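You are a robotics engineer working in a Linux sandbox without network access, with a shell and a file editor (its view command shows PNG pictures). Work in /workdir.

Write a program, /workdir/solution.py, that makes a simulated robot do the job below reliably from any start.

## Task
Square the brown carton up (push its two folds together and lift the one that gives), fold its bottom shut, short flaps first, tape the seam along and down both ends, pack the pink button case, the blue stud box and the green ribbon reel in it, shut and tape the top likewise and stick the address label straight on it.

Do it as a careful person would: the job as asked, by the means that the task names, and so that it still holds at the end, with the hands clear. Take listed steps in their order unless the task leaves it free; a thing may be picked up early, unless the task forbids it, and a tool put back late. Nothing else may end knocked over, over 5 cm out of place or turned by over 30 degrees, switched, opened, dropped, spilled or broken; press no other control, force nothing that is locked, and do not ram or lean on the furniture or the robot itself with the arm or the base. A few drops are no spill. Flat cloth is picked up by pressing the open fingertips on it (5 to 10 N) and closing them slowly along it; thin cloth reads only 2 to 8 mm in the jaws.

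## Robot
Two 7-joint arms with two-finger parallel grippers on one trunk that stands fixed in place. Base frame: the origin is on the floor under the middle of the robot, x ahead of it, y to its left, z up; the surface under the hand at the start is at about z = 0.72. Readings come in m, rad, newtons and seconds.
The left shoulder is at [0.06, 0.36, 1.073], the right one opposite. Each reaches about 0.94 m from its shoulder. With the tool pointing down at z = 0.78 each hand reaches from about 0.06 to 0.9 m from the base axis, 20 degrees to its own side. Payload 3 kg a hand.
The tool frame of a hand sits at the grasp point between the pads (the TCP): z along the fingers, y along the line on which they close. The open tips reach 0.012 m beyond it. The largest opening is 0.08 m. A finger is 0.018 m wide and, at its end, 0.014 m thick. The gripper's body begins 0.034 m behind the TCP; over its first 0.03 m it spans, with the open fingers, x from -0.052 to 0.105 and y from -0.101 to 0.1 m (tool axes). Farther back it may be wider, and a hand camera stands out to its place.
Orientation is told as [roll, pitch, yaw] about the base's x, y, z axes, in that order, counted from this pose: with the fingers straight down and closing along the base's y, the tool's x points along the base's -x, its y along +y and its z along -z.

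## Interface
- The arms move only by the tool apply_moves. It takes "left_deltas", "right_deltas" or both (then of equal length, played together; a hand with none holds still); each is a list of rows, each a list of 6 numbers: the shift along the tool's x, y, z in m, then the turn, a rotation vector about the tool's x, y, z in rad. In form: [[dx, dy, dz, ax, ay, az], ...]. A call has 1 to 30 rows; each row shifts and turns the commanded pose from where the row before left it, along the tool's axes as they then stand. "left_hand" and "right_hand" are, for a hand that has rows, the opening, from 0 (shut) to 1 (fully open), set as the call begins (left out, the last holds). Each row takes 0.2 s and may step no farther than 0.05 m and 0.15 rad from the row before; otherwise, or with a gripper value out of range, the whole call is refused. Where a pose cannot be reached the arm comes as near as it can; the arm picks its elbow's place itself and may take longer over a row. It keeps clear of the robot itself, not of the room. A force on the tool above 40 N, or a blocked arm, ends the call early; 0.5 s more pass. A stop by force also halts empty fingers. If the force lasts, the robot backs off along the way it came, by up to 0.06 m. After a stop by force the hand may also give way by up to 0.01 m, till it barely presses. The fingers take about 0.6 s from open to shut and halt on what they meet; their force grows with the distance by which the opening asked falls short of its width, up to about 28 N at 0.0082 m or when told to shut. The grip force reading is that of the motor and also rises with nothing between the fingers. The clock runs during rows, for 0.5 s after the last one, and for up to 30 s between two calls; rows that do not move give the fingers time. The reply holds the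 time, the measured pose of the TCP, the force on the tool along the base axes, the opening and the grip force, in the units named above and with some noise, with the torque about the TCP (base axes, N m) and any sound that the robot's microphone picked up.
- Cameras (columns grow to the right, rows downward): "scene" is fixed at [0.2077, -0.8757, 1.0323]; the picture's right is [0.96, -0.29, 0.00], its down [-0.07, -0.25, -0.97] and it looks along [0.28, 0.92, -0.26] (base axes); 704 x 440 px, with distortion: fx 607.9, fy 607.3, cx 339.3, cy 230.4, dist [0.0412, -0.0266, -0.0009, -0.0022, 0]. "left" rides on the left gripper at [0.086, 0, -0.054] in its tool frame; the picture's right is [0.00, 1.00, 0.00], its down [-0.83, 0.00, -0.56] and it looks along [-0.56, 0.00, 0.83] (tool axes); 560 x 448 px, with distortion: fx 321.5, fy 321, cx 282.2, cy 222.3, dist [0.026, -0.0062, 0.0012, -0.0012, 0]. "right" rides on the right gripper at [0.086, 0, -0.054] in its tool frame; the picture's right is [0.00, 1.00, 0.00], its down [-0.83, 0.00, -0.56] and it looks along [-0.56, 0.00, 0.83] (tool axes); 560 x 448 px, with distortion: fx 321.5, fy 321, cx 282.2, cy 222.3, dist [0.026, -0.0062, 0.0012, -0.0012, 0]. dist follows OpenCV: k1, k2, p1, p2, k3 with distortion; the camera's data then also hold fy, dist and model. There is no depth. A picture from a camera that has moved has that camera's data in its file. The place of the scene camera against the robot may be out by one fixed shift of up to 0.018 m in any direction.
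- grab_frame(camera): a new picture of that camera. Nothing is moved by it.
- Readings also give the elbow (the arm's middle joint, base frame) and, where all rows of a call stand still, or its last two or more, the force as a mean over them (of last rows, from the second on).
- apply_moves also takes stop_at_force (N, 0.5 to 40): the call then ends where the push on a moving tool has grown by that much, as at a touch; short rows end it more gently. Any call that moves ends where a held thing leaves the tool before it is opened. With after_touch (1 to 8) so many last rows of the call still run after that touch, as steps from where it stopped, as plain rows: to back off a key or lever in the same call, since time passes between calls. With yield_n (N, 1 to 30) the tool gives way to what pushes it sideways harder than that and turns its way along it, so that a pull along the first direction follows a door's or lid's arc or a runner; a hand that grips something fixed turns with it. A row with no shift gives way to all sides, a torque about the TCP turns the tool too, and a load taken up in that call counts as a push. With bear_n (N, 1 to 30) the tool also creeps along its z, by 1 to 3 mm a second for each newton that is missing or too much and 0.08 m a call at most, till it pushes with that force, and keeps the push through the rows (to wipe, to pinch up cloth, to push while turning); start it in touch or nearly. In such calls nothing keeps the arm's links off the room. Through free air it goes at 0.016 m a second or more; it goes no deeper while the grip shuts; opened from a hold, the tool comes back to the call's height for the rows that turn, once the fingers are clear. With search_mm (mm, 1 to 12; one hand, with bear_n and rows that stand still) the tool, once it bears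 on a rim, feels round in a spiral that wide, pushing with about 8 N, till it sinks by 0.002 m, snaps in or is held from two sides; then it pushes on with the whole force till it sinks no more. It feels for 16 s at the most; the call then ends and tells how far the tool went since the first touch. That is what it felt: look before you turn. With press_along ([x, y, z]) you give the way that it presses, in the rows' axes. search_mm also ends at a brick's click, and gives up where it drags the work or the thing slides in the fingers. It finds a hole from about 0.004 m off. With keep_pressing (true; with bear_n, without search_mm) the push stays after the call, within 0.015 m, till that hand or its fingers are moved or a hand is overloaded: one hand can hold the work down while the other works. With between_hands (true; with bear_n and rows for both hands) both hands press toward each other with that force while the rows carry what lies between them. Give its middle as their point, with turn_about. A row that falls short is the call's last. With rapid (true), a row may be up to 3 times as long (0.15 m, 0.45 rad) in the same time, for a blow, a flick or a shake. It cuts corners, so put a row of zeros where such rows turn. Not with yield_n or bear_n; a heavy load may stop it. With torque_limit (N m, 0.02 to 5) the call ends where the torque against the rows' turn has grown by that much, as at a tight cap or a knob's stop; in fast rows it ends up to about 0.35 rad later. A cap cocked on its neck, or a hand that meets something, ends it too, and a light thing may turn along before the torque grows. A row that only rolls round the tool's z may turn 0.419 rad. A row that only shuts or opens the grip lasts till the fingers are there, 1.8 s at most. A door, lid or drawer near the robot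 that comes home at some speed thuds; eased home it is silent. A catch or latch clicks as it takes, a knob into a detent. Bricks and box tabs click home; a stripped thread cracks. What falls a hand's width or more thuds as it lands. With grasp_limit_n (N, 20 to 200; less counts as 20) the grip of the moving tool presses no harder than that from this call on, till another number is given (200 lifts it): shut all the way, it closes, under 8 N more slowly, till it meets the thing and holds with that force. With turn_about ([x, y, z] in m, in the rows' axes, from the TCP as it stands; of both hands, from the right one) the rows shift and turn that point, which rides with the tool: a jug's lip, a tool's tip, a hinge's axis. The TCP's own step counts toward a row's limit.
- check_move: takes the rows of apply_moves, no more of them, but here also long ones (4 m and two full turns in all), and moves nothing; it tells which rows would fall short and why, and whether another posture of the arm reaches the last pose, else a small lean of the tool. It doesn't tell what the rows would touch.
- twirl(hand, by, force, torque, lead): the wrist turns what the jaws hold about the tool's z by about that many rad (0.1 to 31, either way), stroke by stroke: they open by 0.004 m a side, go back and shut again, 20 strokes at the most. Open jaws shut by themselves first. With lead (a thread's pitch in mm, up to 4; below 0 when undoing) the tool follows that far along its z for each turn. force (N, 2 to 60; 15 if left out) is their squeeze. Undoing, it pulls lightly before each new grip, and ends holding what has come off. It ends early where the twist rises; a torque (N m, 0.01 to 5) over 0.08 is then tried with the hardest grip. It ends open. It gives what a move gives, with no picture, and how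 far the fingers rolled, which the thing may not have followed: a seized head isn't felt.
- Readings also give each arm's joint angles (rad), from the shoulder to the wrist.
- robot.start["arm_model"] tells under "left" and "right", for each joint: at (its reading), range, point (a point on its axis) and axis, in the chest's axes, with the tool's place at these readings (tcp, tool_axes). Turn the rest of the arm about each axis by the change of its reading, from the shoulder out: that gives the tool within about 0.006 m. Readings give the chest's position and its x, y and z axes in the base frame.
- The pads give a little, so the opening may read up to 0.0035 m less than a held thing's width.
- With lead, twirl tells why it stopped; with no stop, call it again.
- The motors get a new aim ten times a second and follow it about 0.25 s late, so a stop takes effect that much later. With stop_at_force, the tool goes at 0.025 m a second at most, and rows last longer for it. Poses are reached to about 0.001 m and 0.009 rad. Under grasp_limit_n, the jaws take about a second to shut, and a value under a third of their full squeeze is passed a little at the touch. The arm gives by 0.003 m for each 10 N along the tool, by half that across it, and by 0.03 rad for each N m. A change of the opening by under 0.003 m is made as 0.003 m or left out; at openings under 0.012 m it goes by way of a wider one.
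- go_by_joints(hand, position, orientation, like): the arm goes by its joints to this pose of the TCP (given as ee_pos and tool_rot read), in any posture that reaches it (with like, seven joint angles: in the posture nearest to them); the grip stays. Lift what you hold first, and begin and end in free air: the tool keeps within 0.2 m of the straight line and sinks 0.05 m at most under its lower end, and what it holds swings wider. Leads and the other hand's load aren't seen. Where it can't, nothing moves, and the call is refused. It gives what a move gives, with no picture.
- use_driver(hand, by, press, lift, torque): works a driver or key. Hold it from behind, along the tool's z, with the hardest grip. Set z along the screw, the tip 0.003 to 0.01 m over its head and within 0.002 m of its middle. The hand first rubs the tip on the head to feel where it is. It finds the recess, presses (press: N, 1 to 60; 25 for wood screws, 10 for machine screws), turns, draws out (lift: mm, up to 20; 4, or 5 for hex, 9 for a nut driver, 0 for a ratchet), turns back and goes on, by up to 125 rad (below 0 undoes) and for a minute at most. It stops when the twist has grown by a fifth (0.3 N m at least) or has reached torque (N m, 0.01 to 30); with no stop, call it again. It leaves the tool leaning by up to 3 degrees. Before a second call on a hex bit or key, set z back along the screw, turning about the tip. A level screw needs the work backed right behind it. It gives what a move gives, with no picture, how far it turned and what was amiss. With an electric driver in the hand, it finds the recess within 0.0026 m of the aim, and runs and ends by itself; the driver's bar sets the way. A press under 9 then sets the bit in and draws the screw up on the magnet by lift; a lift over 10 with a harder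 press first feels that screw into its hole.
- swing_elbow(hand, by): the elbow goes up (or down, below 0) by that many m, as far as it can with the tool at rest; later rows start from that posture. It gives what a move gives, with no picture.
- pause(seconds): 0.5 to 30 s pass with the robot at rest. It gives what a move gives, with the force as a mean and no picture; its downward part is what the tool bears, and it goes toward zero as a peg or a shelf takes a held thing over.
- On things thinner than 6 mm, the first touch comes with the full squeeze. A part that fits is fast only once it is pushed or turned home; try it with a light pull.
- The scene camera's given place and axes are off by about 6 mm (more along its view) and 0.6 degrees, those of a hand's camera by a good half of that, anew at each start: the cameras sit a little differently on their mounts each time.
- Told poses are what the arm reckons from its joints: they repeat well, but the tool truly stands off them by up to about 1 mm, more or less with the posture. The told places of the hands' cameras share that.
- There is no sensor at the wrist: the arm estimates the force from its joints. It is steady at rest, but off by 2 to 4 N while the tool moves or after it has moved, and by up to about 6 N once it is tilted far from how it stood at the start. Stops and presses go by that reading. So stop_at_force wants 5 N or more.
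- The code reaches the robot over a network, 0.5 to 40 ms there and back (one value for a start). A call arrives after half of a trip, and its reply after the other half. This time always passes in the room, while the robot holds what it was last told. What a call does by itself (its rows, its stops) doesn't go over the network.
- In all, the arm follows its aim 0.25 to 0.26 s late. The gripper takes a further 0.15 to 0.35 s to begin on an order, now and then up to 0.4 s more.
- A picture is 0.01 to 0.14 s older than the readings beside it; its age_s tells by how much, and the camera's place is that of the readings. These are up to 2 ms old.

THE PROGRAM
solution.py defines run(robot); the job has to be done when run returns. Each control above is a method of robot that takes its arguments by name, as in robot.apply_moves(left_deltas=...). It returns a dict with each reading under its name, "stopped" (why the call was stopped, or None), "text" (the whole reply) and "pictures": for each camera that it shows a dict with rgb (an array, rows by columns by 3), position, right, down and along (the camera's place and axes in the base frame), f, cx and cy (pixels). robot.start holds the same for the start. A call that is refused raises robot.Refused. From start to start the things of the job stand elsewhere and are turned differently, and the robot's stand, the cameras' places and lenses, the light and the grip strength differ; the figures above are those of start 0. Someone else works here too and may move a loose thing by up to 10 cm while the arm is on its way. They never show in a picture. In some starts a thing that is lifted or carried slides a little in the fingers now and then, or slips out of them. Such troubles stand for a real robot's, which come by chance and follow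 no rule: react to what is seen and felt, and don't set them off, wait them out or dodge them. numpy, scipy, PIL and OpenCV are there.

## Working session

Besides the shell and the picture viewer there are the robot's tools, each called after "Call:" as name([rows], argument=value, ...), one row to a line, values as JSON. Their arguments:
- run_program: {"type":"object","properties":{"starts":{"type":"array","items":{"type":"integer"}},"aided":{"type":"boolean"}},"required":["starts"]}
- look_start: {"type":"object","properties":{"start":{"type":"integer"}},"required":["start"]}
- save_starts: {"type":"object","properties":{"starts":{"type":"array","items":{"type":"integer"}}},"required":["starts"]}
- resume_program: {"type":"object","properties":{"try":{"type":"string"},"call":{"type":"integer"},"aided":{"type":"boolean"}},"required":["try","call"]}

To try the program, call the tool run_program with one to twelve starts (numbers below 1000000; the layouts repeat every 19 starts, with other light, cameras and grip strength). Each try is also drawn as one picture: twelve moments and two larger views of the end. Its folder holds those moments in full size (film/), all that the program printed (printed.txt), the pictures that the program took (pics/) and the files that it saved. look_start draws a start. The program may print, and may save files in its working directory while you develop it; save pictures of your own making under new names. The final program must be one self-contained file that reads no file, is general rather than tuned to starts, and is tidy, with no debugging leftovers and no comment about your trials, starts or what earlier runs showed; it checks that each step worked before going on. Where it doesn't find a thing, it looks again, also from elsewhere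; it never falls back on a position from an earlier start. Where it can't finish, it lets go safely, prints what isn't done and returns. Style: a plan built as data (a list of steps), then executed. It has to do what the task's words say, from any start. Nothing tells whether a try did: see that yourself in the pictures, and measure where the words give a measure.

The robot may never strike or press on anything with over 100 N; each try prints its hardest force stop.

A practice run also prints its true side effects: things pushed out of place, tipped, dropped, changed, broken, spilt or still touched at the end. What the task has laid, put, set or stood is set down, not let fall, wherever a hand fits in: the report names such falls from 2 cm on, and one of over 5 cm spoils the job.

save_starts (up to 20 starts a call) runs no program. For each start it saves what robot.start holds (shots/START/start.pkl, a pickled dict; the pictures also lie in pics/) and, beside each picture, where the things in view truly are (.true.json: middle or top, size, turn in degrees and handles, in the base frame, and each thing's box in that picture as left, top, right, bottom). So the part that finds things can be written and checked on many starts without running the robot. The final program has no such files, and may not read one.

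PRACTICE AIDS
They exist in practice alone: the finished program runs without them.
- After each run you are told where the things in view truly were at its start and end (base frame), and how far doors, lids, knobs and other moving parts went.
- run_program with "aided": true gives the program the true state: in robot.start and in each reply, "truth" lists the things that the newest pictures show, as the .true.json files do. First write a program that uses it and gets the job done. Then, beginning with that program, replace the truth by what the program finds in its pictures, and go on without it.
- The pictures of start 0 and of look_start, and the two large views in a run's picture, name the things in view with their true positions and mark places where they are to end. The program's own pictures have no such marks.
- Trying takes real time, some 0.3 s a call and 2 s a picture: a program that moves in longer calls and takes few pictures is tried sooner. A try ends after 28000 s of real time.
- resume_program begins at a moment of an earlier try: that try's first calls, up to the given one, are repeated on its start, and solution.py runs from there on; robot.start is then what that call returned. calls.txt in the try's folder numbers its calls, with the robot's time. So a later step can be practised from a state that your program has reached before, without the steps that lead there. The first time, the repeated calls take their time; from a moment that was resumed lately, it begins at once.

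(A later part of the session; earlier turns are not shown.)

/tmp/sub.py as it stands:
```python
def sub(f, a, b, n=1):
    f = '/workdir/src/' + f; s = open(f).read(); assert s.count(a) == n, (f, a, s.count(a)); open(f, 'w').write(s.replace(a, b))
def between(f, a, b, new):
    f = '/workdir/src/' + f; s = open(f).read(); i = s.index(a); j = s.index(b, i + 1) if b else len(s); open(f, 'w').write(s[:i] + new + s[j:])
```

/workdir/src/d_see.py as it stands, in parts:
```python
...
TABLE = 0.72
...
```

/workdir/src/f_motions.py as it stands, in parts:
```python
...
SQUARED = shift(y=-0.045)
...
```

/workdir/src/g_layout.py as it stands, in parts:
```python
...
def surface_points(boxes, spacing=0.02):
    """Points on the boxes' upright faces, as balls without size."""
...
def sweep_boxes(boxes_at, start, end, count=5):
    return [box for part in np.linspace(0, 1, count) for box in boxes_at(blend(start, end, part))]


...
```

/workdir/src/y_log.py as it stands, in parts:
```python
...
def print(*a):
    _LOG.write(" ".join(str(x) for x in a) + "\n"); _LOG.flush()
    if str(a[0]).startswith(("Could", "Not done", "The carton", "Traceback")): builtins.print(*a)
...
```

```bash
cd /workdir; cat src/f_motions.py
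```

```text
# ---------------------------------------------------------------- motions; each function gives its variants, the best first

SQUEEZE = 0.0055
PALM_LEANS = (12, 16, 6)
SQUARED = shift(y=-0.045)
OVER_THE_TOP = (108, 115, 122, 130)
REEL_PITCH = 10
PASSING_GAPS = {"left": FULL_GAP, "right": 0.046}
AT_CARTON = ("carton",)


def drag_motions(start, end):
    """Both hands press on the flat carton and slide it over the table."""
    for ahead, lean in ((0, 0), (0.03, 0), (0.06, 0), (0.06, 15)):
        def press(frame, lift=0.0):
            return {"left": pointing(frame @ shift(0, 0.05, 0.006 + lift), -90),
                    "right": pointing(frame @ shift(ahead, -0.2, 0.009 + lift) @ turn(X, lean), -90)}

        yield Motion([Leg([press(start, 0.12), press(start, 0.02)], gap=0.048), Leg([press(start)], 0.003),
                      Leg([press(blend(start, end, part)) for part in np.linspace(0.2, 1, 5)], 0.008),
                      Leg([press(end, 0.12)])], AT_CARTON)


def fold_finger(flat, angle, reach, lean):
    """The right fingertips' edge at the fold that gives, when its wall has been turned up by the angle."""
    along = RIGHT_FOLD + SHORT_WALL + np.interp(angle, (66, 100), (0, SQUARED[1, 3])) - reach * cos(angle)
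    return {"right": pointing(flat @ shift(0, along, BOARD + reach * sin(angle)) @ turn(X, lean), -90, FINGER_HALF_WIDTH)}


def square_motions(flat):
    """The folds are pushed together; the right one gives and is lifted over the top, so that it springs back square.

    The left hand stays till the right one presses from above; the wall that rises against it shifts the carton.
    """
    def left(along, height, lean=5):
        return {"left": pointing(flat @ shift(0, LEFT_FOLD + along, height) @ turn(X, -lean), -90, -FINGER_HALF_WIDTH)}

    def right(angle, reach, lean=20, lift=0.0):
        return fold_finger(raised(flat, lift), angle, reach, lean)

    yield Motion([
        Leg([left(0.01, height) | right(0, 0.151, 14, height) for height in (0.13, 0.02)], gap=0.048),
        Leg([left(0.01, 0.004) | right(0, 0.151, 14, 0.0035)], 0.004),
        Leg([left(-0.005, 0.0035) | right(0, 0.135, 14, 0.003)], CREEP),
        Leg([left(-0.005, 0.0035) | right(5, 0.135, 16), left(-0.004, 0.0035) | right(10, 0.136, 18),
             left(-0.002, 0.004, 6) | right(20, 0.139), left(0, 0.0045, 8) | right(30, 0.14)], 0.004),
        Leg([left(0, 0.006, 9) | right(42, 0.1405), left(-0.002, 0.009, 11) | right(55, 0.141),
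             left(-0.003, 0.0125, 12) | right(66, 0.1415)], 0.006),
        Leg([right(80, 0.143), right(90, 0.144), right(102, 0.144)], 0.003), Leg([right(102, 0.137)], CREEP),
        Leg([left(0.012, 0.0125, 12)], 0.004), Leg([left(0.03, 0.12, 12), left(0.08, 0.22, 12)]),
        *(Leg([right(angle, 0.1375, 20 - (angle - 100) / 3)], 0.006) for angle in OVER_THE_TOP),
        Leg([right(125, 0.16, 12), right(100, 0.165), right(100, 0.25)], 0.012)], AT_CARTON)


def palms(body, point, spin, depth, lean):
    """Both hands' fingertips on the short walls of a body; the wrists lean that far toward the spin from its z."""
    result = {}
    for hand in HANDS:
        wall = body @ shift(point[0], SIDE[hand] * HALF_LENGTH, point[1]) @ turn(Y, spin - 90) @ turn(X, 90 * SIDE[hand])
        result[hand] = wall @ shift(FINGER_HALF_WIDTH, 0, depth) @ turn(Y, -lean) @ fingertip(FINGER_HALF_WIDTH)
    return result


def squeezed_carry(bodies, point, spin, lean, gap):
    """Takes a body between both hands at its first pose and sets it down at its last; the second leg is the squeeze."""
    def at(body, depth):
        return palms(body, point, spin, depth, lean)

    first, last = bodies[0], bodies[-1]
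    return Motion([Leg([at(raised(first, 0.09), -0.032), at(first, -0.028)], gap=gap),
                   Leg([at(first, -0.012), at(first, SQUEEZE)], 0.003),
                   Leg([at(body, SQUEEZE) for body in bodies[1:-1]], 0.01),
                   Leg([at(last, SQUEEZE), at(last, -0.008)], 0.004),
                   Leg([at(last, -0.022), at(raised(last, 0.1), -0.03)])], AT_CARTON)


def quarter_turn(start, end, half_x, half_z, lift):
    """Poses of a body's middle while it is tipped away from the robot, just clear of the table."""
    def at(angle, above):
        return raised(blend(start, end, angle / 90), above + half_z * cos(angle) + half_x * sin(angle)) @ turn(Y, angle)

    return [at(0, 0)] + [at(angle, lift) for angle in range(0, 91, 10)] + [at(90, 0)]


def stand_motions(start, end):
    """The lying tube is stood on its top flaps."""
    bodies = quarter_turn(start, end, HALF_TUBE, HALF_WIDTH, 0.012)
    return (squeezed_carry(bodies, (-0.025, height), spin, lean, 0.04)
            for lean in PALM_LEANS for height, spin in ((0.029, -25), (0.032, -33), (0.035, -40)))


def lay_motions(start, end):
    """The carton, taped bottom up, is laid on its side with its open end toward the robot."""
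    bodies = quarter_turn(start, end, HALF_WIDTH, (BOTTOM_UP + BOARD / 2) / 2, 0.012)
    return (squeezed_carry(bodies, (-0.05, 0.056), spin, lean, 0.014) for lean in PALM_LEANS for spin in (-75, -85, -65))


def raise_motions(start, end):
    """One hand pinches the upper flap of the lying carton and turns it upright."""
    half = (BOTTOM_UP + BOARD / 2) / 2
    bodies = quarter_turn(start, end, half, HALF_WIDTH, 0.02)
    for slant, spin, hand in itertools.product((30, 15, 45, 0), (90, -90), HANDS):
        grip = shift(0.016 - half, 0, HALF_WIDTH - BOARD / 2) @ turn(Z, -SIDE[hand] * slant) @ turn(Y, 90) @ turn(Z, spin)
        first, last = bodies[0] @ grip, raised(bodies[-1] @ grip, 0.006)
        yield Motion([Leg([{hand: raised(first, 0.03) @ shift(z=-0.07)}, {hand: first @ shift(z=-0.045)}], gap=0.034),
                      Leg([{hand: first}], 0.01), Leg([{hand: first}], gap=0, hold=1),
                      Leg([{hand: body @ grip} for body in bodies[1:-1]], 0.012), Leg([{hand: last}], 0.004),
                      Leg([{hand: last}], gap=0.03, hold=1), Leg([{hand: last @ shift(z=-0.08)}])], AT_CARTON, hand)


def turned(frame, heading):
    return place(*frame[:3, 3], yaw_of(heading))


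def push_motions(carton, goal):
    """The standing carton is slid and turned between the fingertips, which keep clear of short flaps that stand up."""
    bodies = [blend(carton.frame, goal, part) for part in np.linspace(0, 1, 6)]
    leans = (62,) if np.min(carton.short) > 60 else (25, 12)
    return (squeezed_carry(bodies, (0, carton.rim - 0.04), spin, lean, 0.06) for lean in leans for spin in (25, 0, 40))


def tuck_motions(carton):
    """Both short flaps are folded in, well past square, and held there."""
    deepest, lean = ((0.024, -0.033), 0) if carton.rim == BOTTOM_UP else ((0.029, -0.028), 8)

    def at(inward, height):
        return {hand: pointing(hinge(carton, 90 * side) @ shift(-inward, 0, height) @ turn(X, lean * side), -90 * side, 0, -0.055 * side)
                for hand, side in SIDE.items()}

    arc = [at(reach * sin(angle), reach * cos(angle)) for angle, reach in ((0, .05), (20, .048), (40, .045), (60, .04), (75, .037))]
    yield Motion([Leg([at(-0.025, 0.11), at(-0.025, 0.05)], gap=FULL_GAP),
                  Leg(arc + [at(0.035, 0), at(0.033, -0.018), at(*deepest)], 0.007, hold=8),
                  Leg([at(0.035, -0.015), at(0.04, 0), at(0.04, 0.04), at(0.02, 0.11)], 0.015)], AT_CARTON)


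def long_flap_motions(carton, face, leans, entry, fold, hold, leave):
    """Each hand folds a long flap, from outside (face 1) or inside (-1), through (angle, reach, off) stations."""
    for lean, sides, far_spin in itertools.product(leans, ((180, 0), (0, 180)), (0, 180)):
        def at(angle, reach, off, lift=0.0):
            result = {}
            for hand, side in zip(HANDS, sides):
                axes = turn(Y, lean + max(angle, 0) / 10) @ turn(Z, side or far_spin)
                corner = FINGER_HALF_WIDTH * np.clip(8 * face * vec(cos(angle), 0, sin(angle)) @ axes[:3, 0], -1, 1)
                point = raised(hinge(carton, side), lift) @ on_flap(angle, reach, face * (off + BOARD / 2))
                result[hand] = pointing(point @ axes, 0, corner)
            return result

        yield Motion([Leg([at(*entry[0], lift=0.05)] + [at(*station) for station in entry], gap=0.048),
                      Leg([at(*station) for station in fold], 0.01, hold=hold),
                      Leg([at(*station) for station in leave], 0.015)], AT_CARTON)


def close_motions(carton):
    """The long flaps are folded down onto the short ones and held there."""
    first = min(np.min(carton.long), 10) - 2
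    fold = [(angle, 0.05 - max(angle, 0) / 18000, 0) for angle in np.linspace(first, 90, 9)] + [(90, 0.045, -0.003)]
    return long_flap_motions(carton, 1, (39, 33), [(first, 0.075, 0.022), (first, 0.055, 0.014)], fold, 9,
                             [(70, 0.045, 0), (50, 0.045, 0), (30, 0.05, 0), (20, 0.1, 0.01)])


def spread_motions(carton):
    """The long flaps are folded outward, so that a hand can reach down between them."""
    return long_flap_motions(carton, -1, (36, 29), [(0, 0.09, 0.02), (0, 0.055, 0.02)],
                             [(angle, 0.052, 0) for angle in range(0, -106, -15)], 4,
                             [(-90, 0.055, 0), (-60, 0.06, 0.003), (-30, 0.09, 0.008), (-20, 0.13, 0.008)])


def ways_to_take(name):
    """Grips counted from the middle of one of the goods, with the fingers' play, the thing's spin and the hand.

    A box is taken aslant near one end: under an upright hand, its other end then reaches down to the carton's floor.
    """
    half = GOODS[name]
    grips = [pointing(shift(0.014 - half[0], 0, half[2] - 0.014) @ turn(Y, -pitch)) for pitch in (24, 12, 0)]
    if name == REEL:
        grips = [pointing(shift(z=half[2] - 0.016) @ turn(Y, pitch)) for pitch in (REEL_PITCH, 0, 22)]
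    return itertools.product(grips, (0.01, 0.005), range(0, 360, 30 if name == REEL else 180), HANDS)


def take_legs(name, hand, tool, play):
    return [Leg([{hand: raised(tool, 0.13)}, {hand: raised(tool, 0.035)}], gap=2 * GOODS[name][1] + 2 * play),
            Leg([{hand: tool}], 0.008), Leg([{hand: tool}], gap=0, hold=1)]


def pick_motions(name, frame):
    """Takes one of the goods for packing; the note names the hand and the grip."""
    for grip, play, spin, hand in ways_to_take(name):
        tool = frame @ turn(Z, spin) @ grip
        yield Motion(take_legs(name, hand, tool, play) + [Leg([{hand: raised(tool, 0.15)}])], (name,), (hand, grip))


def transfer_motions(name, start, end, lift):
    """Carries one of the goods to another place on the table, no higher than the lift."""
    for grip, play, spin, hand in ways_to_take(name):
        tools = [blend(start, end, part) @ turn(Z, spin) @ grip for part in np.linspace(0, 1, 5)]
        last = raised(tools[-1], 0.002)
        yield Motion(take_legs(name, hand, tools[0], play) + [
            Leg([{hand: raised(tool, lift)} for tool in tools] + [{hand: raised(last, 0.012)}]), Leg([{hand: last}], 0.005),
            Leg([{hand: last}], gap=2 * GOODS[name][1] + 0.012, hold=1), Leg([{hand: raised(last, 0.13)}])], (name,), hand)


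def slide_motions(name, start, end):
    """Presses the fingertips on one of the goods and slides it, where they find no room beside it."""
    for lean, spin, hand in itertools.product((0, -25, 25), range(0, 360, 45), HANDS):
        def at(part, height):
            top = blend(start, end, part) @ shift(z=GOODS[name][2] + height) @ turn(Z, spin)
            return {hand: pointing(top @ turn(Y, lean), 0, -FINGER_HALF_WIDTH * np.sign(lean))}

        yield Motion([Leg([at(0, 0.12), at(0, 0.012)], gap=0.02), Leg([at(0, -0.004)], CREEP),
                      Leg([at(part, -0.004) for part in np.linspace(0.25, 1, 4)], 0.004), Leg([at(1, 0.12)])], (name,))


def pack_motions(name, carton, ends, hand, grip):
    """Lowers a box to one of the carton's ends, or the reel onto the boxes, between the short flaps' ways; the note names the end."""
    half = GOODS[name]
    corners = carry(pointing(np.eye(4)) @ np.linalg.inv(grip), list(itertools.product(*zip(-half, half))))
    along = max(HALF_LENGTH - BOARD - 0.002 - corners[:, 0].max(), 0.016)
    entry, inside, pitch = (0.008, 0.001, REEL_PITCH) if name == REEL else (max(along - 0.012, 0.018), along, 0)
    for end in ends:
        def at(offset, height):
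            return {hand: pointing(carton.frame @ turn(Z, 90 * end) @ shift(offset, 0, height) @ turn(Y, pitch))}

        yield Motion([Leg([at(entry, 0.24), at(entry, 0.1)], 0.015), Leg([at(entry, 0.072), at(inside, 0.066), at(inside, 0.06)], 0.005),
                      Leg([at(inside, 0.06)], gap=2 * half[1] + 0.012, hold=1), Leg([at(inside, 0.1), at(entry, 0.22)], 0.015)],
                     AT_CARTON, end)


def put_back_motions(hand, tool, gap, work):
    last = {hand: raised(tool, 0.001)}
    for height in (0.15, 0.08):
        high = {hand: raised(tool, height)}
        yield Motion([Leg([high, {hand: raised(tool, 0.02)}]), Leg([last], 0.004), Leg([last], gap=gap, hold=1), Leg([high])], (work,))


def gun_motions(gun, gap, grips=(GUN_GRIP,)):
    """Goes down to the gun's handle, takes or lets go of it, and rises again; the note is the grip."""
    for grip, ahead in itertools.product(grips, (0, 0.06)):
        def at(height, along=0.0):
            return {"right": raised(gun @ shift(along) @ grip, height)}

        yield Motion([Leg([at(0.2, ahead), at(0.08)], gap=None if gap else 0.05), Leg([at(0.02)]), Leg([at(0)], 0.003),
                      Leg([at(0)], gap=gap, hold=1), Leg([at(0.08), at(0.2, ahead)])], ("gun", "table"), grip)


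def meeting_motions(giver, grips):
    """The hands lean toward each other in the air, for the gun to go from one to the other; the note gives their poses then."""
    taker, spin = OTHER[giver], 0 if grips["right"][2, 2] < 0 else 180
    for yaw, y, z, lean in itertools.product((0, 25, -25), (-0.2, -0.05), (1.06, 1.14), (40, 25)):
        gun = place(0.48, y, z, 180 + yaw) @ turn(X, -lean) @ turn(Y, spin) @ shift(*-HEAD_GRIP[:3, 3])
        tools = {hand: gun @ grip for hand, grip in grips.items()}
        waiting = tools[taker] @ shift(z=-0.2 if taker == "left" else -0.09)
        yield Motion([Leg([tools | {taker: waiting}])], (), tools, {taker: [tools[taker]], giver: [tools[giver] @ shift(z=-0.09)]})


def grasp_legs(hand, tool):
    return [Leg([{hand: tool @ shift(z=-0.06)}], gap=PASSING_GAPS[hand]), Leg([{hand: tool}], 0.006), Leg([{hand: tool}], gap=0, hold=1)]


def release_legs(hand, tool):
    return [Leg([{hand: tool}], gap=PASSING_GAPS[hand], hold=1), Leg([{hand: tool @ shift(z=-0.09)}], 0.01)]


ROLLER = 0.012
ON_WALL = HALF_LENGTH + ROLLER
BY_WALL = ON_WALL + 0.003
TAIL = 0.041
TACK = [(ON_WALL + 0.015, 0.04, 96), (ON_WALL + 0.01, -0.02, 101), (BY_WALL, -TAIL - 0.0015, 106), (BY_WALL, -0.014, 106)]
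CLIMB = [(BY_WALL, 0.008, 100), (ON_WALL - 0.005, 0.016, 96), (0.1, 0.016, 95), (0.1, 0.009, 95), (0.08, 0.009, 85)]
ALONG = [(0.06, 0.009, 65), (0.03, 0.0085, 50), (-0.09, 0.0085, 38)]
DESCEND = [(-0.1, 0.0085, 31), (-HALF_LENGTH, 0.009, 25), (-0.116, 0.008, 22), (-0.1215, 0.002, 22), (-BY_WALL, -0.012, 22),
           (-BY_WALL, -TAIL, 22)]
TILT = [(-BY_WALL, -TAIL, slope) for slope in (30, 38)]
CUT = [(0.003 - ON_WALL, -TAIL, slope) for slope in (46, 50, 54, 58)]
LEAVE = [(-0.13, -0.04, 54), (-0.125, 0.02, 56), (-0.03, 0.1, 60)]


def roller_poses(carton, grip, stations):
    """Stations are (place along the seam, height over the lid, slope of the gun) of the roller."""
    return [{"right": lid(carton) @ shift(0, along, height) @ turn(Z, 90) @ turn(Y, slope) @ turn(X, 90) @ grip}
            for along, height, slope in stations]


def holder(carton, along, heading, lean, height):
    """The left hand with a finger on either long flap, beside the tape."""
    point = lid(carton) @ shift(0, along, height) @ turn(Z, heading) @ turn(Y, lean)
    return {"left": pointing(point, 180, FINGER_HALF_WIDTH)}


def gun_look_motions(carton):
    """The left hand's camera looks at the gun's handle, across the fingers that hold it, where the tape begins."""
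    first, *onward = (each["right"] for each in roller_poses(carton, GUN_GRIP, TACK + CLIMB + ALONG + DESCEND + TILT + CUT))
    handle = carry(first @ np.linalg.inv(GUN_GRIP), (-0.23, 0.033, 0))
    for tilt, heading in itertools.product((80, 65), (-90, -75, -105, -60)):
        yield Motion([Leg([{"left": viewpoint(handle, 0.3, tilt, yaw_of(carton.frame) + heading), "right": first}])],
                     AT_CARTON, None, {"right": onward})


def tape_start_motions(carton, grip):
    """The left hand holds the flaps shut while the gun goes to two places on the near end, and from there up onto the lid.

    The top flaps spring back farther than the bottom ones, so the fingers have to meet them farther from the seam.
    """
    onward = {"right": [each["right"] for each in roller_poses(carton, grip, ALONG + DESCEND + TILT + CUT + LEAVE)]}
    tack, climb = roller_poses(carton, grip, TACK), roller_poses(carton, grip, CLIMB)
    narrower = ((225, 35), (220, 30), (220, 36)) if carton.rim == UPRIGHT else ((215, 20), (215, 28), (210, 35))
    for heading, lean in ((225, 25), *narrower):
        def hold(height):
            return holder(carton, -0.05, heading, lean, height)

        yield Motion([Leg([hold(0.08) | tack[0]]), Leg([hold(0.08), hold(0.01)], 0.015, FULL_GAP), Leg([hold(-0.005)], 0.005),
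                      Leg(tack[1:-1], 0.012), Leg(tack[-1:], 0.008), Leg(climb[:-2], 0.006), Leg(climb[-2:], 0.004),
                      Leg([hold(0.03), {"left": shift(-0.02, 0.03) @ hold(0.08)["left"]}], 0.015)], AT_CARTON, None, onward)


def seam_look_motions(carton, grip):
    """The left hand's camera looks at the carton past the gun, from where it can stay while the gun rolls along the seam."""
    start, *along = roller_poses(carton, grip, CLIMB[-1:] + ALONG)
    for distance, tilt, heading in itertools.product((0.33, 0.39), (50, 62), (-40, -20, -60)):
        yield Motion([Leg([start | {"left": viewpoint(lid(carton)[:3, 3], distance, tilt, yaw_of(carton.frame) + heading)}]),
                      Leg(along)], AT_CARTON)


def tape_end_motions(carton, grip):
    """The left hand holds the carton from behind the gun while the tape is drawn down the far end and cut."""
    start, *descend = roller_poses(carton, grip, ALONG[-1:] + DESCEND)
    tilt, cut, leave = (roller_poses(carton, grip, stations) for stations in (TILT, CUT, LEAVE))
    for heading, lean in ((90, 30), (90, 40), (105, 25), (75, 35)):
        def hold(height):
            return holder(carton, 0.06, heading, lean, height)

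        yield Motion([Leg([hold(0.08) | start]), Leg([hold(0.08), hold(0.01)], 0.015, FULL_GAP), Leg([hold(-0.005)], 0.005),
                      Leg(descend, 0.004), Leg(tilt, 0.01), *(Leg([each], 0.004) for each in cut), Leg(leave[:2], 0.01),
                      Leg([hold(0.03), {"left": shift(0, 0.05) @ hold(0.1)["left"]}]), Leg(leave[2:])], AT_CARTON)


def dab_legs(carton, grip, station, depth):
    """A quick push of the roller on an end wall, and back; under a slow one the gun would give in the fingers."""
    along, height, slope = station
    return [Leg([each]) for each in roller_poses(carton, grip, [(along - np.sign(along) * depth, height, slope), station])]


def label_grip(spin):
    return shift(0.016 - LABEL_HALF[0], 0, 0.005) @ turn(Y, 135) @ turn(Z, spin) @ fingertip()


def peel_motions(label):
    """Pinches the end of the label that juts out of the feeder and peels it off; the note is the hand's spin."""
    for spin in (90, -90):
        def at(ahead, lift, back=0.0):
            return {"left": label @ shift(ahead, 0, lift) @ label_grip(spin) @ shift(z=-back)}

        yield Motion([Leg([at(0, 0.03, 0.05), at(0, 0, 0.03)], gap=0.036), Leg([at(0, 0)], 0.006), Leg([at(0, 0)], gap=0, hold=1),
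                      Leg([at(0.002, 0.02), at(0.008, 0.05), at(0.02, 0.12)], 0.005)], ("feeder", "table"), spin)


def stick_motions(carton, spin):
    """Trails the hanging label onto the lid, along the seam, and lets go; the note is where it then lies."""
    hanging = 2 * LABEL_HALF[0] - 0.016
    for aside, heading in itertools.product((-0.025, 0.025), (-90, 90)):
        target = lid(carton) @ shift(aside) @ turn(Z, heading)

        def at(height, back=0.0):
            along = LABEL_HALF[0] - math.sqrt(hanging ** 2 - min(height, 0.08) ** 2) - back
            return {"left": target @ shift(along, 0, height) @ turn(Y, 135) @ turn(Z, spin) @ fingertip()}

        yield Motion([Leg([at(0.16), at(0.09)], 0.015), Leg([at(height) for height in (0.08, 0.07, 0.055, 0.04, 0.025, 0.012)], 0.005),
                      Leg([at(0.017)], gap=0.012, hold=1), Leg([at(0.017, 0.04)], 0.004),
                      Leg([{"left": raised(at(0.017, 0.05)["left"], 0.08)}])], AT_CARTON, target)


def press_motions(label):
    """Dabs the label down all over with the fingertips."""
    for spin, hand in itertools.product((0, 180), HANDS):
        def at(along, height):
            return {hand: pointing(label @ shift(along, 0, height), spin)}

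        dabs = [at(along, height) for along in (0, 0.023, 0.046, -0.023, -0.046) for height in (0.008, -0.003, -0.003, 0.008)]
        yield Motion([Leg([at(0, 0.08), at(0, 0.02)], gap=0.03), Leg(dabs, 0.005), Leg([at(0, 0.1)])], AT_CARTON)


def look_motions(target, distance, views):
    """Views are {hand: (tilt, heading)} of cameras that look at the target."""
    for view in views:
        yield Motion([Leg([{hand: viewpoint(target, distance, *angles) for hand, angles in view.items()}], gap=FULL_GAP)])
```

```bash
cd /workdir/src; cat [a-w]_*.py > /tmp/final.py; awk 'length>140{print FILENAME": "FNR": "length}' [a-w]_*.py; python3 - <<'E'
import ast,re,collections
src=open('/tmp/final.py').read()
t=ast.parse(src)
names=collections.Counter(re.findall(r'[A-Za-z_][A-Za-z_0-9]*',src))
for n in ast.walk(t):
    if isinstance(n,(ast.FunctionDef,ast.ClassDef)) and names[n.name]<2: print('unused def',n.name)
    if isinstance(n,ast.Name) and isinstance(n.ctx,ast.Store) and names[n.id]<2: print('unused name',n.id)
    if isinstance(n,(ast.Import,ast.ImportFrom)):
        for a in n.names:
            nm=(a.asname or a.name).split('.')[0]
            if names[nm]<2: print('unused import',nm)
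# unused locals
for f in ast.walk(t):
    if isinstance(f,ast.FunctionDef):
        st={n.id for n in ast.walk(f) if isinstance(n,ast.Name) and isinstance(n.ctx,ast.Store)}|{a.arg for a in f.args.args}
        ld={n.id for n in ast.walk(f) if isinstance(n,ast.Name) and isinstance(n.ctx,ast.Load)}
        u=st-ld-{'_','self'}
        if u: print(f.name,u)
E
grep -n "#" /tmp/final.py; grep -n "print(" /tmp/final.py; cat a_math.py | head -40
```

```text
g_layout.py: 130: 141
h_eyes.py: 143: 141
h_eyes.py: 144: 146
h_eyes.py: 145: 148
unused name FINGER_THICKNESS
13:# ---------------------------------------------------------------- poses (4 x 4, metres and degrees)
113:# ---------------------------------------------------------------- model of the arms
287:# ---------------------------------------------------------------- obstacles and motion
673:# ---------------------------------------------------------------- pictures, and shapes fitted to their edges
908:# ---------------------------------------------------------------- the things and their measures
1069:# ---------------------------------------------------------------- motions; each function gives its variants, the best first
1455:# ---------------------------------------------------------------- choice of the places to work at
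1605:# ---------------------------------------------------------------- finding the things
1798:# ---------------------------------------------------------------- the steps of the job
1841:    # knowing where things are
1881:    # going to things, taking them and letting go
1947:    # making room
2005:    # the carton
2076:    # the tape
2195:    # the goods and the label
2240:# ---------------------------------------------------------------- the plan and its execution
2278:        print(f"Could not {title}: {trouble}")
2298:        print("Not done:", "; ".join(step.title for step in plan[index:-1]))
2300:        print("The carton is packed, taped and labelled.")
import contextlib
import copy
import functools
import itertools
import math
from collections import namedtuple

import cv2
import numpy as np
from scipy.optimize import least_squares
from scipy.spatial.transform import Rotation

# ---------------------------------------------------------------- poses (4 x 4, metres and degrees)

X, Y, Z = np.eye(3)
HANDS = ("left", "right")
SIDE = {"left": 1, "right": -1}
OTHER = {"left": "right", "right": "left"}


def vec(*values):
    return np.array(values, float)


def sin(degrees):
    return math.sin(math.radians(degrees))


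def cos(degrees):
    return math.cos(math.radians(degrees))


def pose(position, axes):
    result = np.eye(4)
    result[:3, :3], result[:3, 3] = axes, position
    return result


def shift(x=0.0, y=0.0, z=0.0):
    return pose((x, y, z), np.eye(3))
```

```bash
cd /workdir/src; cat g_layout.py h_eyes.py
```

```text
# ---------------------------------------------------------------- choice of the places to work at

Places = namedtuple("Places", "flat work flip")
Trial = namedtuple("Trial", "carton motions gun", defaults=(False,))
SPARE = 0.018
SPREAD = -55


def surface_points(boxes, spacing=0.02):
    """Points on the boxes' upright faces, as balls without size."""
    points = []
    for frame, half in boxes:
        grid = np.array(list(itertools.product(*(np.linspace(-1, 1, math.ceil(2 * size / spacing) + 1) for size in half))))
        points.append(carry(frame, grid[np.abs(grid[:, :2]).max(1) == 1] * half))
    return np.pad(np.vstack(points), ((0, 0), (0, 1)))


def sweep_boxes(boxes_at, start, end, count=5):
    return [box for part in np.linspace(0, 1, count) for box in boxes_at(blend(start, end, part))]


def taking_room(rig, name, frame):
    """The room for a hand to take one of the goods, and for the thing to rise past whatever overhangs it."""
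    column = np.vstack([surface_points(goods_boxes(name, raised(frame, lift)), 0.01) for lift in (0.045, 0.075, 0.105, 0.135)])
    headroom = box_gap(column, rig.boxes((name,))) - 0.002
    return min(headroom, rig.choose(pick_motions(name, frame), enough=SNUG)[0]) if headroom > 0 else headroom


class Planner:
    """Tries motions out on a copy of the rig, in which the arms rest and the goods are left out."""

    def __init__(self, rig):
        self.rig = copy.copy(rig)
        self.room = {name: boxes for name, boxes in rig.obstacles.items() if name not in GOODS and name != "carton"}
        self.table = self.room["table"][0]

    def furnished(self, things, gun=False):
        """The rig among the lasting obstacles and these things; with the gun in its hand or not."""
        rig = self.rig
        rig.obstacles = {name: boxes for name, boxes in self.room.items() if name != "gun" or not gun} | things
        rig.load = {"left": NOTHING, "right": load_balls("tape gun", GUN_GRIP) if gun else NOTHING}
        rig.reading = {hand + "_joint angles": REST for hand in HANDS}
        rig.reading.update(left_finger_gap=FULL_GAP, right_finger_gap=HANDLE_WIDTH if gun else FULL_GAP)
        return rig

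    def margin(self, boxes, overhang=0.0):
        """How far the boxes stay from the table's edges and from the things that are not to be moved."""
        points = surface_points(boxes)
        inside = (self.table.half[:2] - np.abs(carry(np.linalg.inv(self.table.frame), points[:, :3])[:, :2])).min()
        return min(inside + overhang, box_gap(points, [box for name in self.room if name != "table" for box in self.room[name]]))

    def best_place(self, candidates, margin_at, trials_at):
        """The first candidate with room to spare for all its trials, else the roomiest; and what sweeps over the table there."""
        best = (0.0, None, None)
        for frame in candidates:
            room, swept = min(margin_at(frame), SPARE), []
            for trial in trials_at(frame):
                if room <= best[0] + 0.001:
                    break
                clearance, _, motion = self.furnished({"carton": trial.carton}, trial.gun).choose(trial.motions, enough=SPARE)
                room = min(room, clearance)
                if motion:
                    swept += [surface_points(trial.carton)] + [balls.reshape(-1, 4) for balls in self.rig.hand_balls(motion)]
            if room > best[0] + 0.001:
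                best = (room, frame, np.vstack(swept))
            if best[0] >= SPARE - 0.003:
                break
        if best[1] is None:
            raise Trouble("there is no room on the table to work in")
        return best[1:]

    @staticmethod
    def around(x, y, yaw, steps):
        """Places on the table near a preferred one, the nearest first."""
        offsets = sorted(itertools.product(range(-2, 3), repeat=3), key=lambda each: sum(abs(k) ** 1.5 for k in each))
        return [place(x + a * steps[0], y + b * steps[1], TABLE, yaw + c * steps[2]) for a, b, c in offsets]

    def work_place(self, front, middle):
        """Where the flaps are folded and taped and the goods are packed: turned a little, for the sake of the gun hand."""
        def trials(frame):
            tube = turned(frame, np.eye(4))
            yield Trial(tube_boxes(tube), stand_motions(tube, frame))
            for rim, long in ((UPRIGHT, SPREAD), (BOTTOM_UP, 0)):
                shut, opened = Standing(frame, rim, 90, 90), Standing(frame, rim, 0, long)
                yield Trial(standing_boxes(shut), tape_start_motions(shut, GUN_GRIP), True)
                yield Trial(standing_boxes(opened), tuck_motions(opened))
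                yield Trial(standing_boxes(opened._replace(short=90)), close_motions(opened))
                yield Trial(standing_boxes(shut), tape_end_motions(shut, GUN_GRIP), True)
            opened = Standing(frame, UPRIGHT, 0, 0)
            yield Trial(standing_boxes(opened), spread_motions(opened))

        x = max(front + 0.115, 0.4)
        return self.best_place(self.around(x, middle, -16 - 160 * (x - 0.4), (0.012, 0.025, 5)),
                               lambda frame: self.margin(standing_boxes(Standing(frame, UPRIGHT, 0, 0)), 0.01), trials)

    def flip_place(self, work):
        def trials(frame):
            taped = Standing(turned(work, frame), BOTTOM_UP, 90, 90)
            yield Trial(standing_boxes(taped), lay_motions(taped.frame, frame))
            yield Trial(tube_boxes(frame, BOTTOM_UP / 2), raise_motions(frame, work))
            yield Trial(standing_boxes(taped._replace(frame=work)), push_motions(taped._replace(frame=work), taped.frame))

        return self.best_place(self.around(work[0, 3] + 0.04, work[1, 3], 0, (0.02, 0.02, 4)),
                               lambda frame: self.margin(tube_boxes(frame, 0.1)), trials)

    def flat_place(self, flat, work, front, middle):
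        """Where the carton is squared: where it lies if there is room, else it is dragged."""
        def trials(frame):
            yield Trial(flat_boxes(frame), square_motions(frame))
            yield Trial(tube_boxes(frame @ SQUARED), stand_motions(frame @ SQUARED, work))
            if frame is not flat:
                yield Trial(sweep_boxes(flat_boxes, flat, frame), drag_motions(flat, frame))

        def margin(frame):
            return SPARE if frame is flat else self.margin(sweep_boxes(flat_boxes, blend(flat, frame, 0.3), frame), 0.06) + 0.008

        return self.best_place([flat] + self.around(max(front + 0.115, 0.375), middle + 0.085, 3, (0.02, 0.022, 7)), margin, trials)

    def places(self, flat, gun, label):
        """The three places, and the balls of all that will sweep over the table at the goods' height."""
        front = self.table.frame[0, 3] - self.table.half[0]
        middle = max((gun[1, 3] + label[1, 3]) / 2 + 0.02, -0.2)
        work, swept_work = self.work_place(front, middle)
        flip, swept_flip = self.flip_place(work)
        squaring, swept_flat = self.flat_place(flat, work, front, middle)
        fetching = [balls.reshape(-1, 4) for motion in (*gun_motions(gun, 0), *peel_motions(label))
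                    for balls in self.rig.hand_balls(motion)]
        swept = np.vstack([swept_work, swept_flip, swept_flat, surface_points(sweep_boxes(tube_boxes, squaring @ SQUARED, work)), *fetching])
        return Places(squaring, work, flip), swept[swept[:, 2] - swept[:, 3] < TABLE + 0.05]

    def access(self, name, frame, work, others):
        """The room for taking one of the goods from there once the open carton stands at the work place."""
        return taking_room(self.furnished(others | {"carton": standing_boxes(Standing(work, UPRIGHT, 0, SPREAD))}), name, frame)

    def free_spots(self, name, frame, swept, crowd):
        """Places for one of the goods that are clear of the swept balls and the crowd of boxes, the nearest first."""
        grid = frame[:3, 3] + vec(*itertools.product(np.arange(-0.3, 0.3, 0.015), np.arange(-0.75, 0.75, 0.015), [0]))
        probes = np.pad(grid, ((0, 0), (0, 1)), constant_values=GOODS[name][1])[:, None]
        fixed = [box for key in self.room if key != "table" for box in self.room[key]]
        free = (box_gap(probes, fixed + crowd) > 0.012) & (box_gap(probes - (0, 0, 0.03, GOODS[name][1]), [self.table]) < -0.01)
        grid = grid[free][ball_gap(probes[free], swept) > 0.012]
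        grid = grid[np.argsort(np.linalg.norm(grid - frame[:3, 3], axis=1))]
        while len(grid):
            spots = (place(*grid[0], yaw_of(frame) + angle) for angle in (0, 30, -30, 60, -60, 90)[:1 if name == REEL else None])
            spots = [spot for spot in spots if self.margin(boxes := goods_boxes(name, spot)) > 0.014
                     and box_gap(surface_points(boxes), crowd) > 0.02 and box_gap(swept, boxes) > 0.018]
            yield from spots
            grid = grid[np.linalg.norm(grid - grid[0], axis=1) > (0.025 if spots else 0)]


# ---------------------------------------------------------------- finding the things

Look = namedtuple("Look", "shape tint height step swing least angles", defaults=((),))
BUTTONS = [box for x in (-0.0245, 0, 0.0245) for y in (-0.012, 0.012) for box in drum(shift(x, y), 0.0115, 0.012, 4)]
HANDLE = Box(shift(-0.2295, 0.0335), vec(0.0635, 0.009, 0.0155))
PLATE = outline(vec((-0.18, 0.021), (-0.18, 0.076), (-0.075, 0.0775), (0.007, 0.006), (0.001, -0.003), (-0.046, 0.0075)), -0.028)
SHEET = Box(np.eye(4), vec(0.0575, 0.0385, 0.0003))
LOOKS = {
    "leaflet": Look(lambda _: leaflet_boxes(np.eye(4), 0.001), None, 0, 0.016, 25, 0.2),
    "label": Look(lambda _: [SHEET, block(shift(0.027, 0, -FEEDER_HEIGHT), 0.057, 0.059, 0.0735)], None, FEEDER_HEIGHT, 0.008, 180, 0.2),
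    "stuck label": Look(lambda _: [SHEET], WOOD, 0, 0.006, 24, 0.2),
    "tape gun": Look(lambda _: [HANDLE] + drum(shift(-0.1055, 0.061, 0.0255), 0.0365, 0.0005), RED, GUN_HALF_HEIGHT, 0.006, 180, 0.18),
    "overturned gun": Look(lambda _: [HANDLE] + PLATE, None, GUN_HALF_HEIGHT, 0.007, 180, 0.3),
    "held gun": Look(lambda _: moved(turn(X, -90), [HANDLE]), RED, 0, 0.004, 24, 0.2),
    "flat carton": Look(lambda _: panels(2.3), None, 0, 0.011, 90, 0.15),
    "pink button case": Look(lambda _: BUTTONS, PINK, 0.015, 0.005, 90, 0.07),
    "blue stud box": Look(lambda _: [Box(np.eye(4), GOODS["blue stud box"])], BLUE, 0.016, 0.005, 90, 0.15),
    REEL: Look(lambda _: drum(shift(z=0.0138), 0.0262, 0.0005) + drum(np.eye(4), 0.024, 0.013), GREEN, 0.014, 0.005, 0, 0.2),
    "squared carton": Look(lambda angles: tube_panels(*angles), None, 0, 0.008, 20, 0.12, (88,)),
    "lying carton": Look(lambda angles: moved(shift(0.0346), tube_panels(*angles, top=(90,) * 4)), None, 0, 0.008, 20, 0.12, (90,)),
    "carton": Look(None, None, 0, 0.008, 20, 0.12)}
SIGNS = {"leaflet": (lambda tones: 1 - WOOD(tones), 5, 0.4), "label": (by_dark_grey, 5, 0.6), "tape gun": (RED, 8, 0.1),
         "flat carton": (WOOD, 25, 0.9), **{name: (LOOKS[name].tint, 5, 0.3) for name in GOODS}}


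def grid(step, xs, ys, z=0.0):
    return vec(*itertools.product(np.arange(*xs, step), np.arange(*ys, step), [z]))


def tint_shares(views, tint, points, blur=1):
    """A tint at the points in each view, masked where the view doesn't show the point."""
    pixels = [view.project(points)[0] for view in views]
    return np.ma.array([sample(blurred(tint(view.tones), blur), each) for view, each in zip(views, pixels)],
                       mask=[sample(view.clear, each) < 0.5 for view, each in zip(views, pixels)])


def disc(step, radius):
    shifts = grid(step, *[(-radius, radius + step / 2)] * 2)
    return shifts[np.linalg.norm(shifts, axis=1) < 1.05 * radius]


def best_fits(wire, views, frames, angles, step):
    """Fits from each of the frames, the best first. Near the best ones it searches finely, as a like edge may have misled them."""
    fits = sorted((wire.refine(views, frame, angles, (0.8 * step, 0.002, 0.0007)) for frame in frames), key=lambda fit: -fit.score)
    fits += [wire.refine(views, frame, fit.angles, (0.0015, 0.0007)) for fit in fits[:2]
             for frame in wire.search(views, fit.frame, fit.angles, disc(0.3 * step, 1.5 * step), 8, 0.3 * step, 3)]
    return sorted(fits, key=lambda fit: -fit.score)


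def table_corner(views):
    cells = grid(0.005, (0.1, 0.7), (-0.7, 0.7), TABLE).reshape(120, -1, 3)
    wood = np.ma.median(tint_shares(views, WOOD, cells), 0).filled(0) > 0.5
    patches = cv2.connectedComponents(cv2.morphologyEx(np.uint8(wood), cv2.MORPH_OPEN, np.ones((3, 3))))[1]
    wood = patches == np.bincount(patches[wood]).argmax()
    front = np.percentile(np.where(wood, cells[..., 0], 9).min(0)[wood.any(0)], 45)
    return shift(front, np.percentile(np.where(wood, cells[..., 1], -9).max(1)[wood.any(1)], 60), TABLE)


def discover(name, views, table):
    """Seeks a thing wherever on the table there is a sign of it; None if it isn't made out."""
    look, (tint, blur, least) = LOOKS[name], SIGNS[name]
    wire = Wireframe(look.shape, vec(), look.tint)
    middle = wire.placed(np.eye(4), vec())[1].mean(0)
    spots = carry(table, grid(look.step, (0.01, 0.58), (-1.1, 0), look.height + middle[2]))
    spots = spots[tint_shares(views, tint, spots, blur).mean(0).filled(0) > least]
    if not len(spots):
        return None
    centre = np.median(spots, 0)
    frames = wire.search(views, shift(*centre - middle), vec(), spots - centre, look.swing, look.step, 12)
    fit = best_fits(wire, views, frames, vec(), look.step)[0]
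    return fit.frame if fit.support > look.least else None


def wire_of(name, state):
    """The wireframe of a thing, with its frame and angles in a state."""
    if isinstance(state, Standing):
        angles = vec(*flap_angles(state).values(), 89)
        return Wireframe(functools.partial(standing_panels, state.rim), angles, None), state.frame, angles
    angles = vec(*LOOKS[name].angles)
    return Wireframe(LOOKS[name].shape, angles, LOOKS[name].tint), state, angles


def find_fit(name, views, guess, radius=0.128):
    look, (wire, frame, angles) = LOOKS[name], wire_of(name, guess)
    swing = 24 if name in ("label", "tape gun", "flat carton") else look.swing
    frames = wire.search(views, frame, angles, disc(look.step, radius), swing, look.step, 6)
    fits = best_fits(wire, views, [frame, *frames], angles, look.step)
    if isinstance(guess, Standing) and np.min(guess.long) < 75:
        for fit in fits[:2]:
            for flap in range(4):
                fit = wire.swing(views, fit, flap, range(-72, 108, 7))
            fits.append(wire.refine(views, fit.frame, fit.angles, (0.004, 0.002, 0.0007)))
    return max(fits, key=lambda fit: fit.score)


def recognise(name, views, guess, **limits):
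    """(score, state) of a thing that lies near where it is guessed to; the state is None if it isn't made out."""
    fit = find_fit(name, views, guess, **limits)
    if fit.support < LOOKS[name].least or len(fit.angles) and abs(fit.angles[-1] - 90) > 20:
        return -1.0, None
    if not isinstance(guess, Standing):
        return fit.score, fit.frame
    long, short = fit.angles[:2], fit.angles[2:4]
    return fit.score, Standing(fit.frame, guess.rim, guess.short if long.min() > 35 else short, long)


def clutter_boxes(views, table, known, level, height):
    """Boxes of a height round what else reaches up to a level: where no view sees through to the bare wood."""
    cells = carry(table, grid(0.005, (0.03, 0.378), (-1.2, -0.03))).reshape(70, -1, 3)
    shares = tint_shares(views, BARE_WOOD, cells + (0, 0, level))
    unknown = box_gap(np.pad(cells + (0, 0, 0.02), ((0, 0), (0, 0), (0, 1)))[:, :, None], known) > 0.03
    solid = np.uint8((shares.max(0).filled(1) < 0.3) & (shares.count(0) > 2) & unknown)
    count, patches = cv2.connectedComponents(cv2.morphologyEx(solid, cv2.MORPH_OPEN, np.ones((4, 4))))
    outlines = [cv2.minAreaRect(np.float32(cells[patches == index][:, :2])) for index in range(1, count)]
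    return [block(place(*middle, TABLE, yaw), *np.maximum(vec(*size) / 2, 0.019), height) for middle, size, yaw in outlines]


def is_gone(name, views, frame, screens):
    """Whether the views that have a free sight of a place show that one of the goods has left it."""
    points = carry(frame, grid(0.25, (-0.75, 0.8), (-0.75, 0.8), 1) * GOODS[name])
    shares = tint_shares(views, LOOKS[name].tint, points, 2)
    shares[np.array([ray_hits(view.frame[:3, 3], points, screens) for view in views])] = np.ma.masked
    return shares.count() > 30 and shares.mean() < 0.15


def place_inside(name, views, carton):
    """How far along the open carton one of the goods lies in it; None if it isn't seen there."""
    cells = grid(0.004, (-0.06, 0.061), (-0.096, 0.097), 0.065 if name == REEL else 0.037)
    found = tint_shares(views, LOOKS[name].tint, carry(carton.frame, cells)).max(0).filled(0) > 0.5
    return cells[found, 1].mean() if found.sum() > 10 else None


def tape_shares(views, carton):
    """How much of the seam, and of each end wall just under it, is seen to be taped."""
    parts = [grid(0.005, (-0.01, 0.011), (-0.095, 0.096))]
    parts += [grid(0.005, (-0.01, 0.011), (-0.035, -0.009))[:, (0, 2, 1)] + (0, end * HALF_LENGTH, 0) for end in (1, -1)]
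    facing = [views] + [[view for view in views if carry(np.linalg.inv(carton.frame), view.frame[:3, 3])[1] * end > 0] for end in (1, -1)]
    return [np.mean(tint_shares(seeing, TAPE, carry(lid(carton), part)).max(0).filled(0) > 0.5) for part, seeing in zip(parts, facing)]


SURVEY = [("left", (0.47, 0.08, TABLE), 0.46, 12, 0), ("left", (0.52, 0, TABLE), 0.42, 25, -85), ("left", (0.72, -0.15, 0.8), 0.45, 50, -35),
          ("right", (0.47, -0.42, TABLE), 0.46, 12, 0), ("right", (0.52, -0.2, TABLE), 0.42, 25, 85), ("right", (0.72, -0.25, 0.8), 0.45, 50, 15),
          ("right", (0.6, -0.68, TABLE), 0.46, 30, -85), ("right", (0.62, -0.66, TABLE), 0.46, 10, 0), ("right", (0.62, -0.7, TABLE), 0.48, 35, 10)]
UNSEEN = [Box(shift(0.7, 0, 0.6), vec(0.5, 1.2, 0.25)), Box(shift(0.94, -0.5, 0.8), vec(0.2, 0.7, 0.2)),
          *wall_boxes(shift(0.235, 0.2, TABLE))]


class Eyes:
    """The hands' cameras."""

    def __init__(self, rig):
        self.rig = rig
        self.errors = dict.fromkeys(HANDS, np.eye(4))
        self.table = None

    def view(self, hand):
        rig = self.rig
        picture, fingers = rig.picture(hand), finger_cover(rig.gap(hand))
        fingers[:, :3] = carry(rig.measured(hand), fingers[:, :3])
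        other = arm_balls(OTHER[hand], rig.joints(OTHER[hand]), finger_balls(rig.gap(OTHER[hand])))[0, FOREARM_BALLS:]
        view = View(picture, hand, np.vstack([fingers, other]))
        view.frame = view.frame @ self.errors[hand]
        return view

    def look(self, target, distance, choices):
        """Views of a target from the first of the choices, {hand: (tilt, heading)}, that the empty hands can take."""
        choices = [{hand: angles for hand, angles in choice.items() if not len(self.rig.load[hand])} for choice in choices]
        motion = self.rig.perform(look_motions(target, distance, filter(None, choices)), least=0.01)
        return [self.view(hand) for hand in paths_of(motion.legs)]

    def sweep(self, count=len(SURVEY), swing=0):
        """Views of the whole table; with a swing, from other sides."""
        return [view for hand, target, distance, tilt, heading in SURVEY[:count]
                for view in self.look(target, distance, [{hand: (tilt, heading + swing + more)} for more in (0, 20, -20, -swing)])]

    def survey(self, swing):
        """Learns how the cameras sit and what stands in the way; gives the places of the things of the job."""
        obstacles = self.rig.obstacles
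        obstacles["table"], self.errors = UNSEEN, dict.fromkeys(HANDS, np.eye(4))
        views = self.sweep(swing=swing)
        self.errors = mount_errors(views)
        for view in views:
            view.frame = view.frame @ self.errors[view.hand]
        self.table = table_corner(views[:6])
        found = {name: discover(name, views[:6], self.table) for name in SIGNS}
        missing = [name for name, frame in found.items() if frame is None]
        require(not missing, "not to be seen: " + ", ".join(missing))
        obstacles.update(table=table_boxes(self.table), wall=wall_boxes(self.table), leaflet=leaflet_boxes(found.pop("leaflet")))
        known = obstacles["leaflet"] + [box for name, frame in found.items() for box in SIGHTS[name].boxes(frame)]
        obstacles["clutter"] = clutter_boxes(views, self.table, known, 0.055, 0.11) + clutter_boxes(views, self.table, known, 0.006, 0.012)
        return found
```

```bash
cd /workdir/src; grep -n FINGER_THICKNESS *.py; python3 - <<'E'
exec(open('/tmp/sub.py').read())
sub('g_layout.py','''        swept = np.vstack([swept_work, swept_flip, swept_flat, surface_points(sweep_boxes(tube_boxes, squaring @ SQUARED, work)), *fetching])
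''','''        carrying = surface_points(sweep_boxes(tube_boxes, squaring @ SQUARED, work))
        swept = np.vstack([swept_work, swept_flip, swept_flat, carrying, *fetching])
''')
s=open('h_eyes.py').read()
a=s.index('SURVEY = ['); b=s.index('UNSEEN = ')
s=s[:a]+'''SURVEY = [("left", (0.47, 0.08, TABLE), 0.46, 12, 0), ("left", (0.52, 0, TABLE), 0.42, 25, -85),
          ("left", (0.72, -0.15, 0.8), 0.45, 50, -35), ("right", (0.47, -0.42, TABLE), 0.46, 12, 0),
          ("right", (0.52, -0.2, TABLE), 0.42, 25, 85), ("right", (0.72, -0.25, 0.8), 0.45, 50, 15),
          ("right", (0.6, -0.68, TABLE), 0.46, 30, -85), ("right", (0.62, -0.66, TABLE), 0.46, 10, 0),
          ("right", (0.62, -0.7, TABLE), 0.48, 35, 10)]
'''+s[b:]
open('h_eyes.py','w').write(s)
s=open('a_math.py').read()
s='"""Squares a carton up, folds and tapes its bottom, packs three goods, folds and tapes its top and labels it."""\n\n'+s
open('a_math.py','w').write(s)
E
awk 'length>140{print FILENAME": "FNR": "length}' [a-w]_*.py
```

```text
a_math.py:95:FINGER_THICKNESS = 0.015
```

```bash
cd /workdir/src; sed -n 88,112p a_math.py; grep -n "FINGER_THICKNESS" dry.py off.py y_log.py x_aided.py; sed -i '/^FINGER_THICKNESS = /d' a_math.py; cat [a-w]_*.py > ../solution.py; python3 -m py_compile ../solution.py; cp -r /workdir/src /workdir/bak/src_117; cd ..; python3 -c "
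import solution; print(len(solution.PLAN))"
```

```text
            for part in np.arange(1, count + 1) / count:
                result[hand].append(last[hand] @ pose(delta[:3] * part, Rotation.from_rotvec(delta[3:] * part).as_matrix()))
        last = goals
    return result


DOWN = turn(Y, 180)
TIP = 0.012
FINGER_HALF_WIDTH = 0.009
FINGER_THICKNESS = 0.015
FULL_GAP = 0.08


def fingertip(x=0.0, y=0.0):
    """Leads from a point of the fingertips' end plane to the TCP."""
    return shift(-x, -y, -TIP)


def pointing(frame, spin=0, x=0.0, y=0.0):
    """Tool pose that points down a frame's z and has a point of the fingertips at its origin."""
    return frame @ turn(Z, spin) @ DOWN @ fingertip(x, y)


def raised(frame, height):
    return shift(z=height) @ frame
28
```

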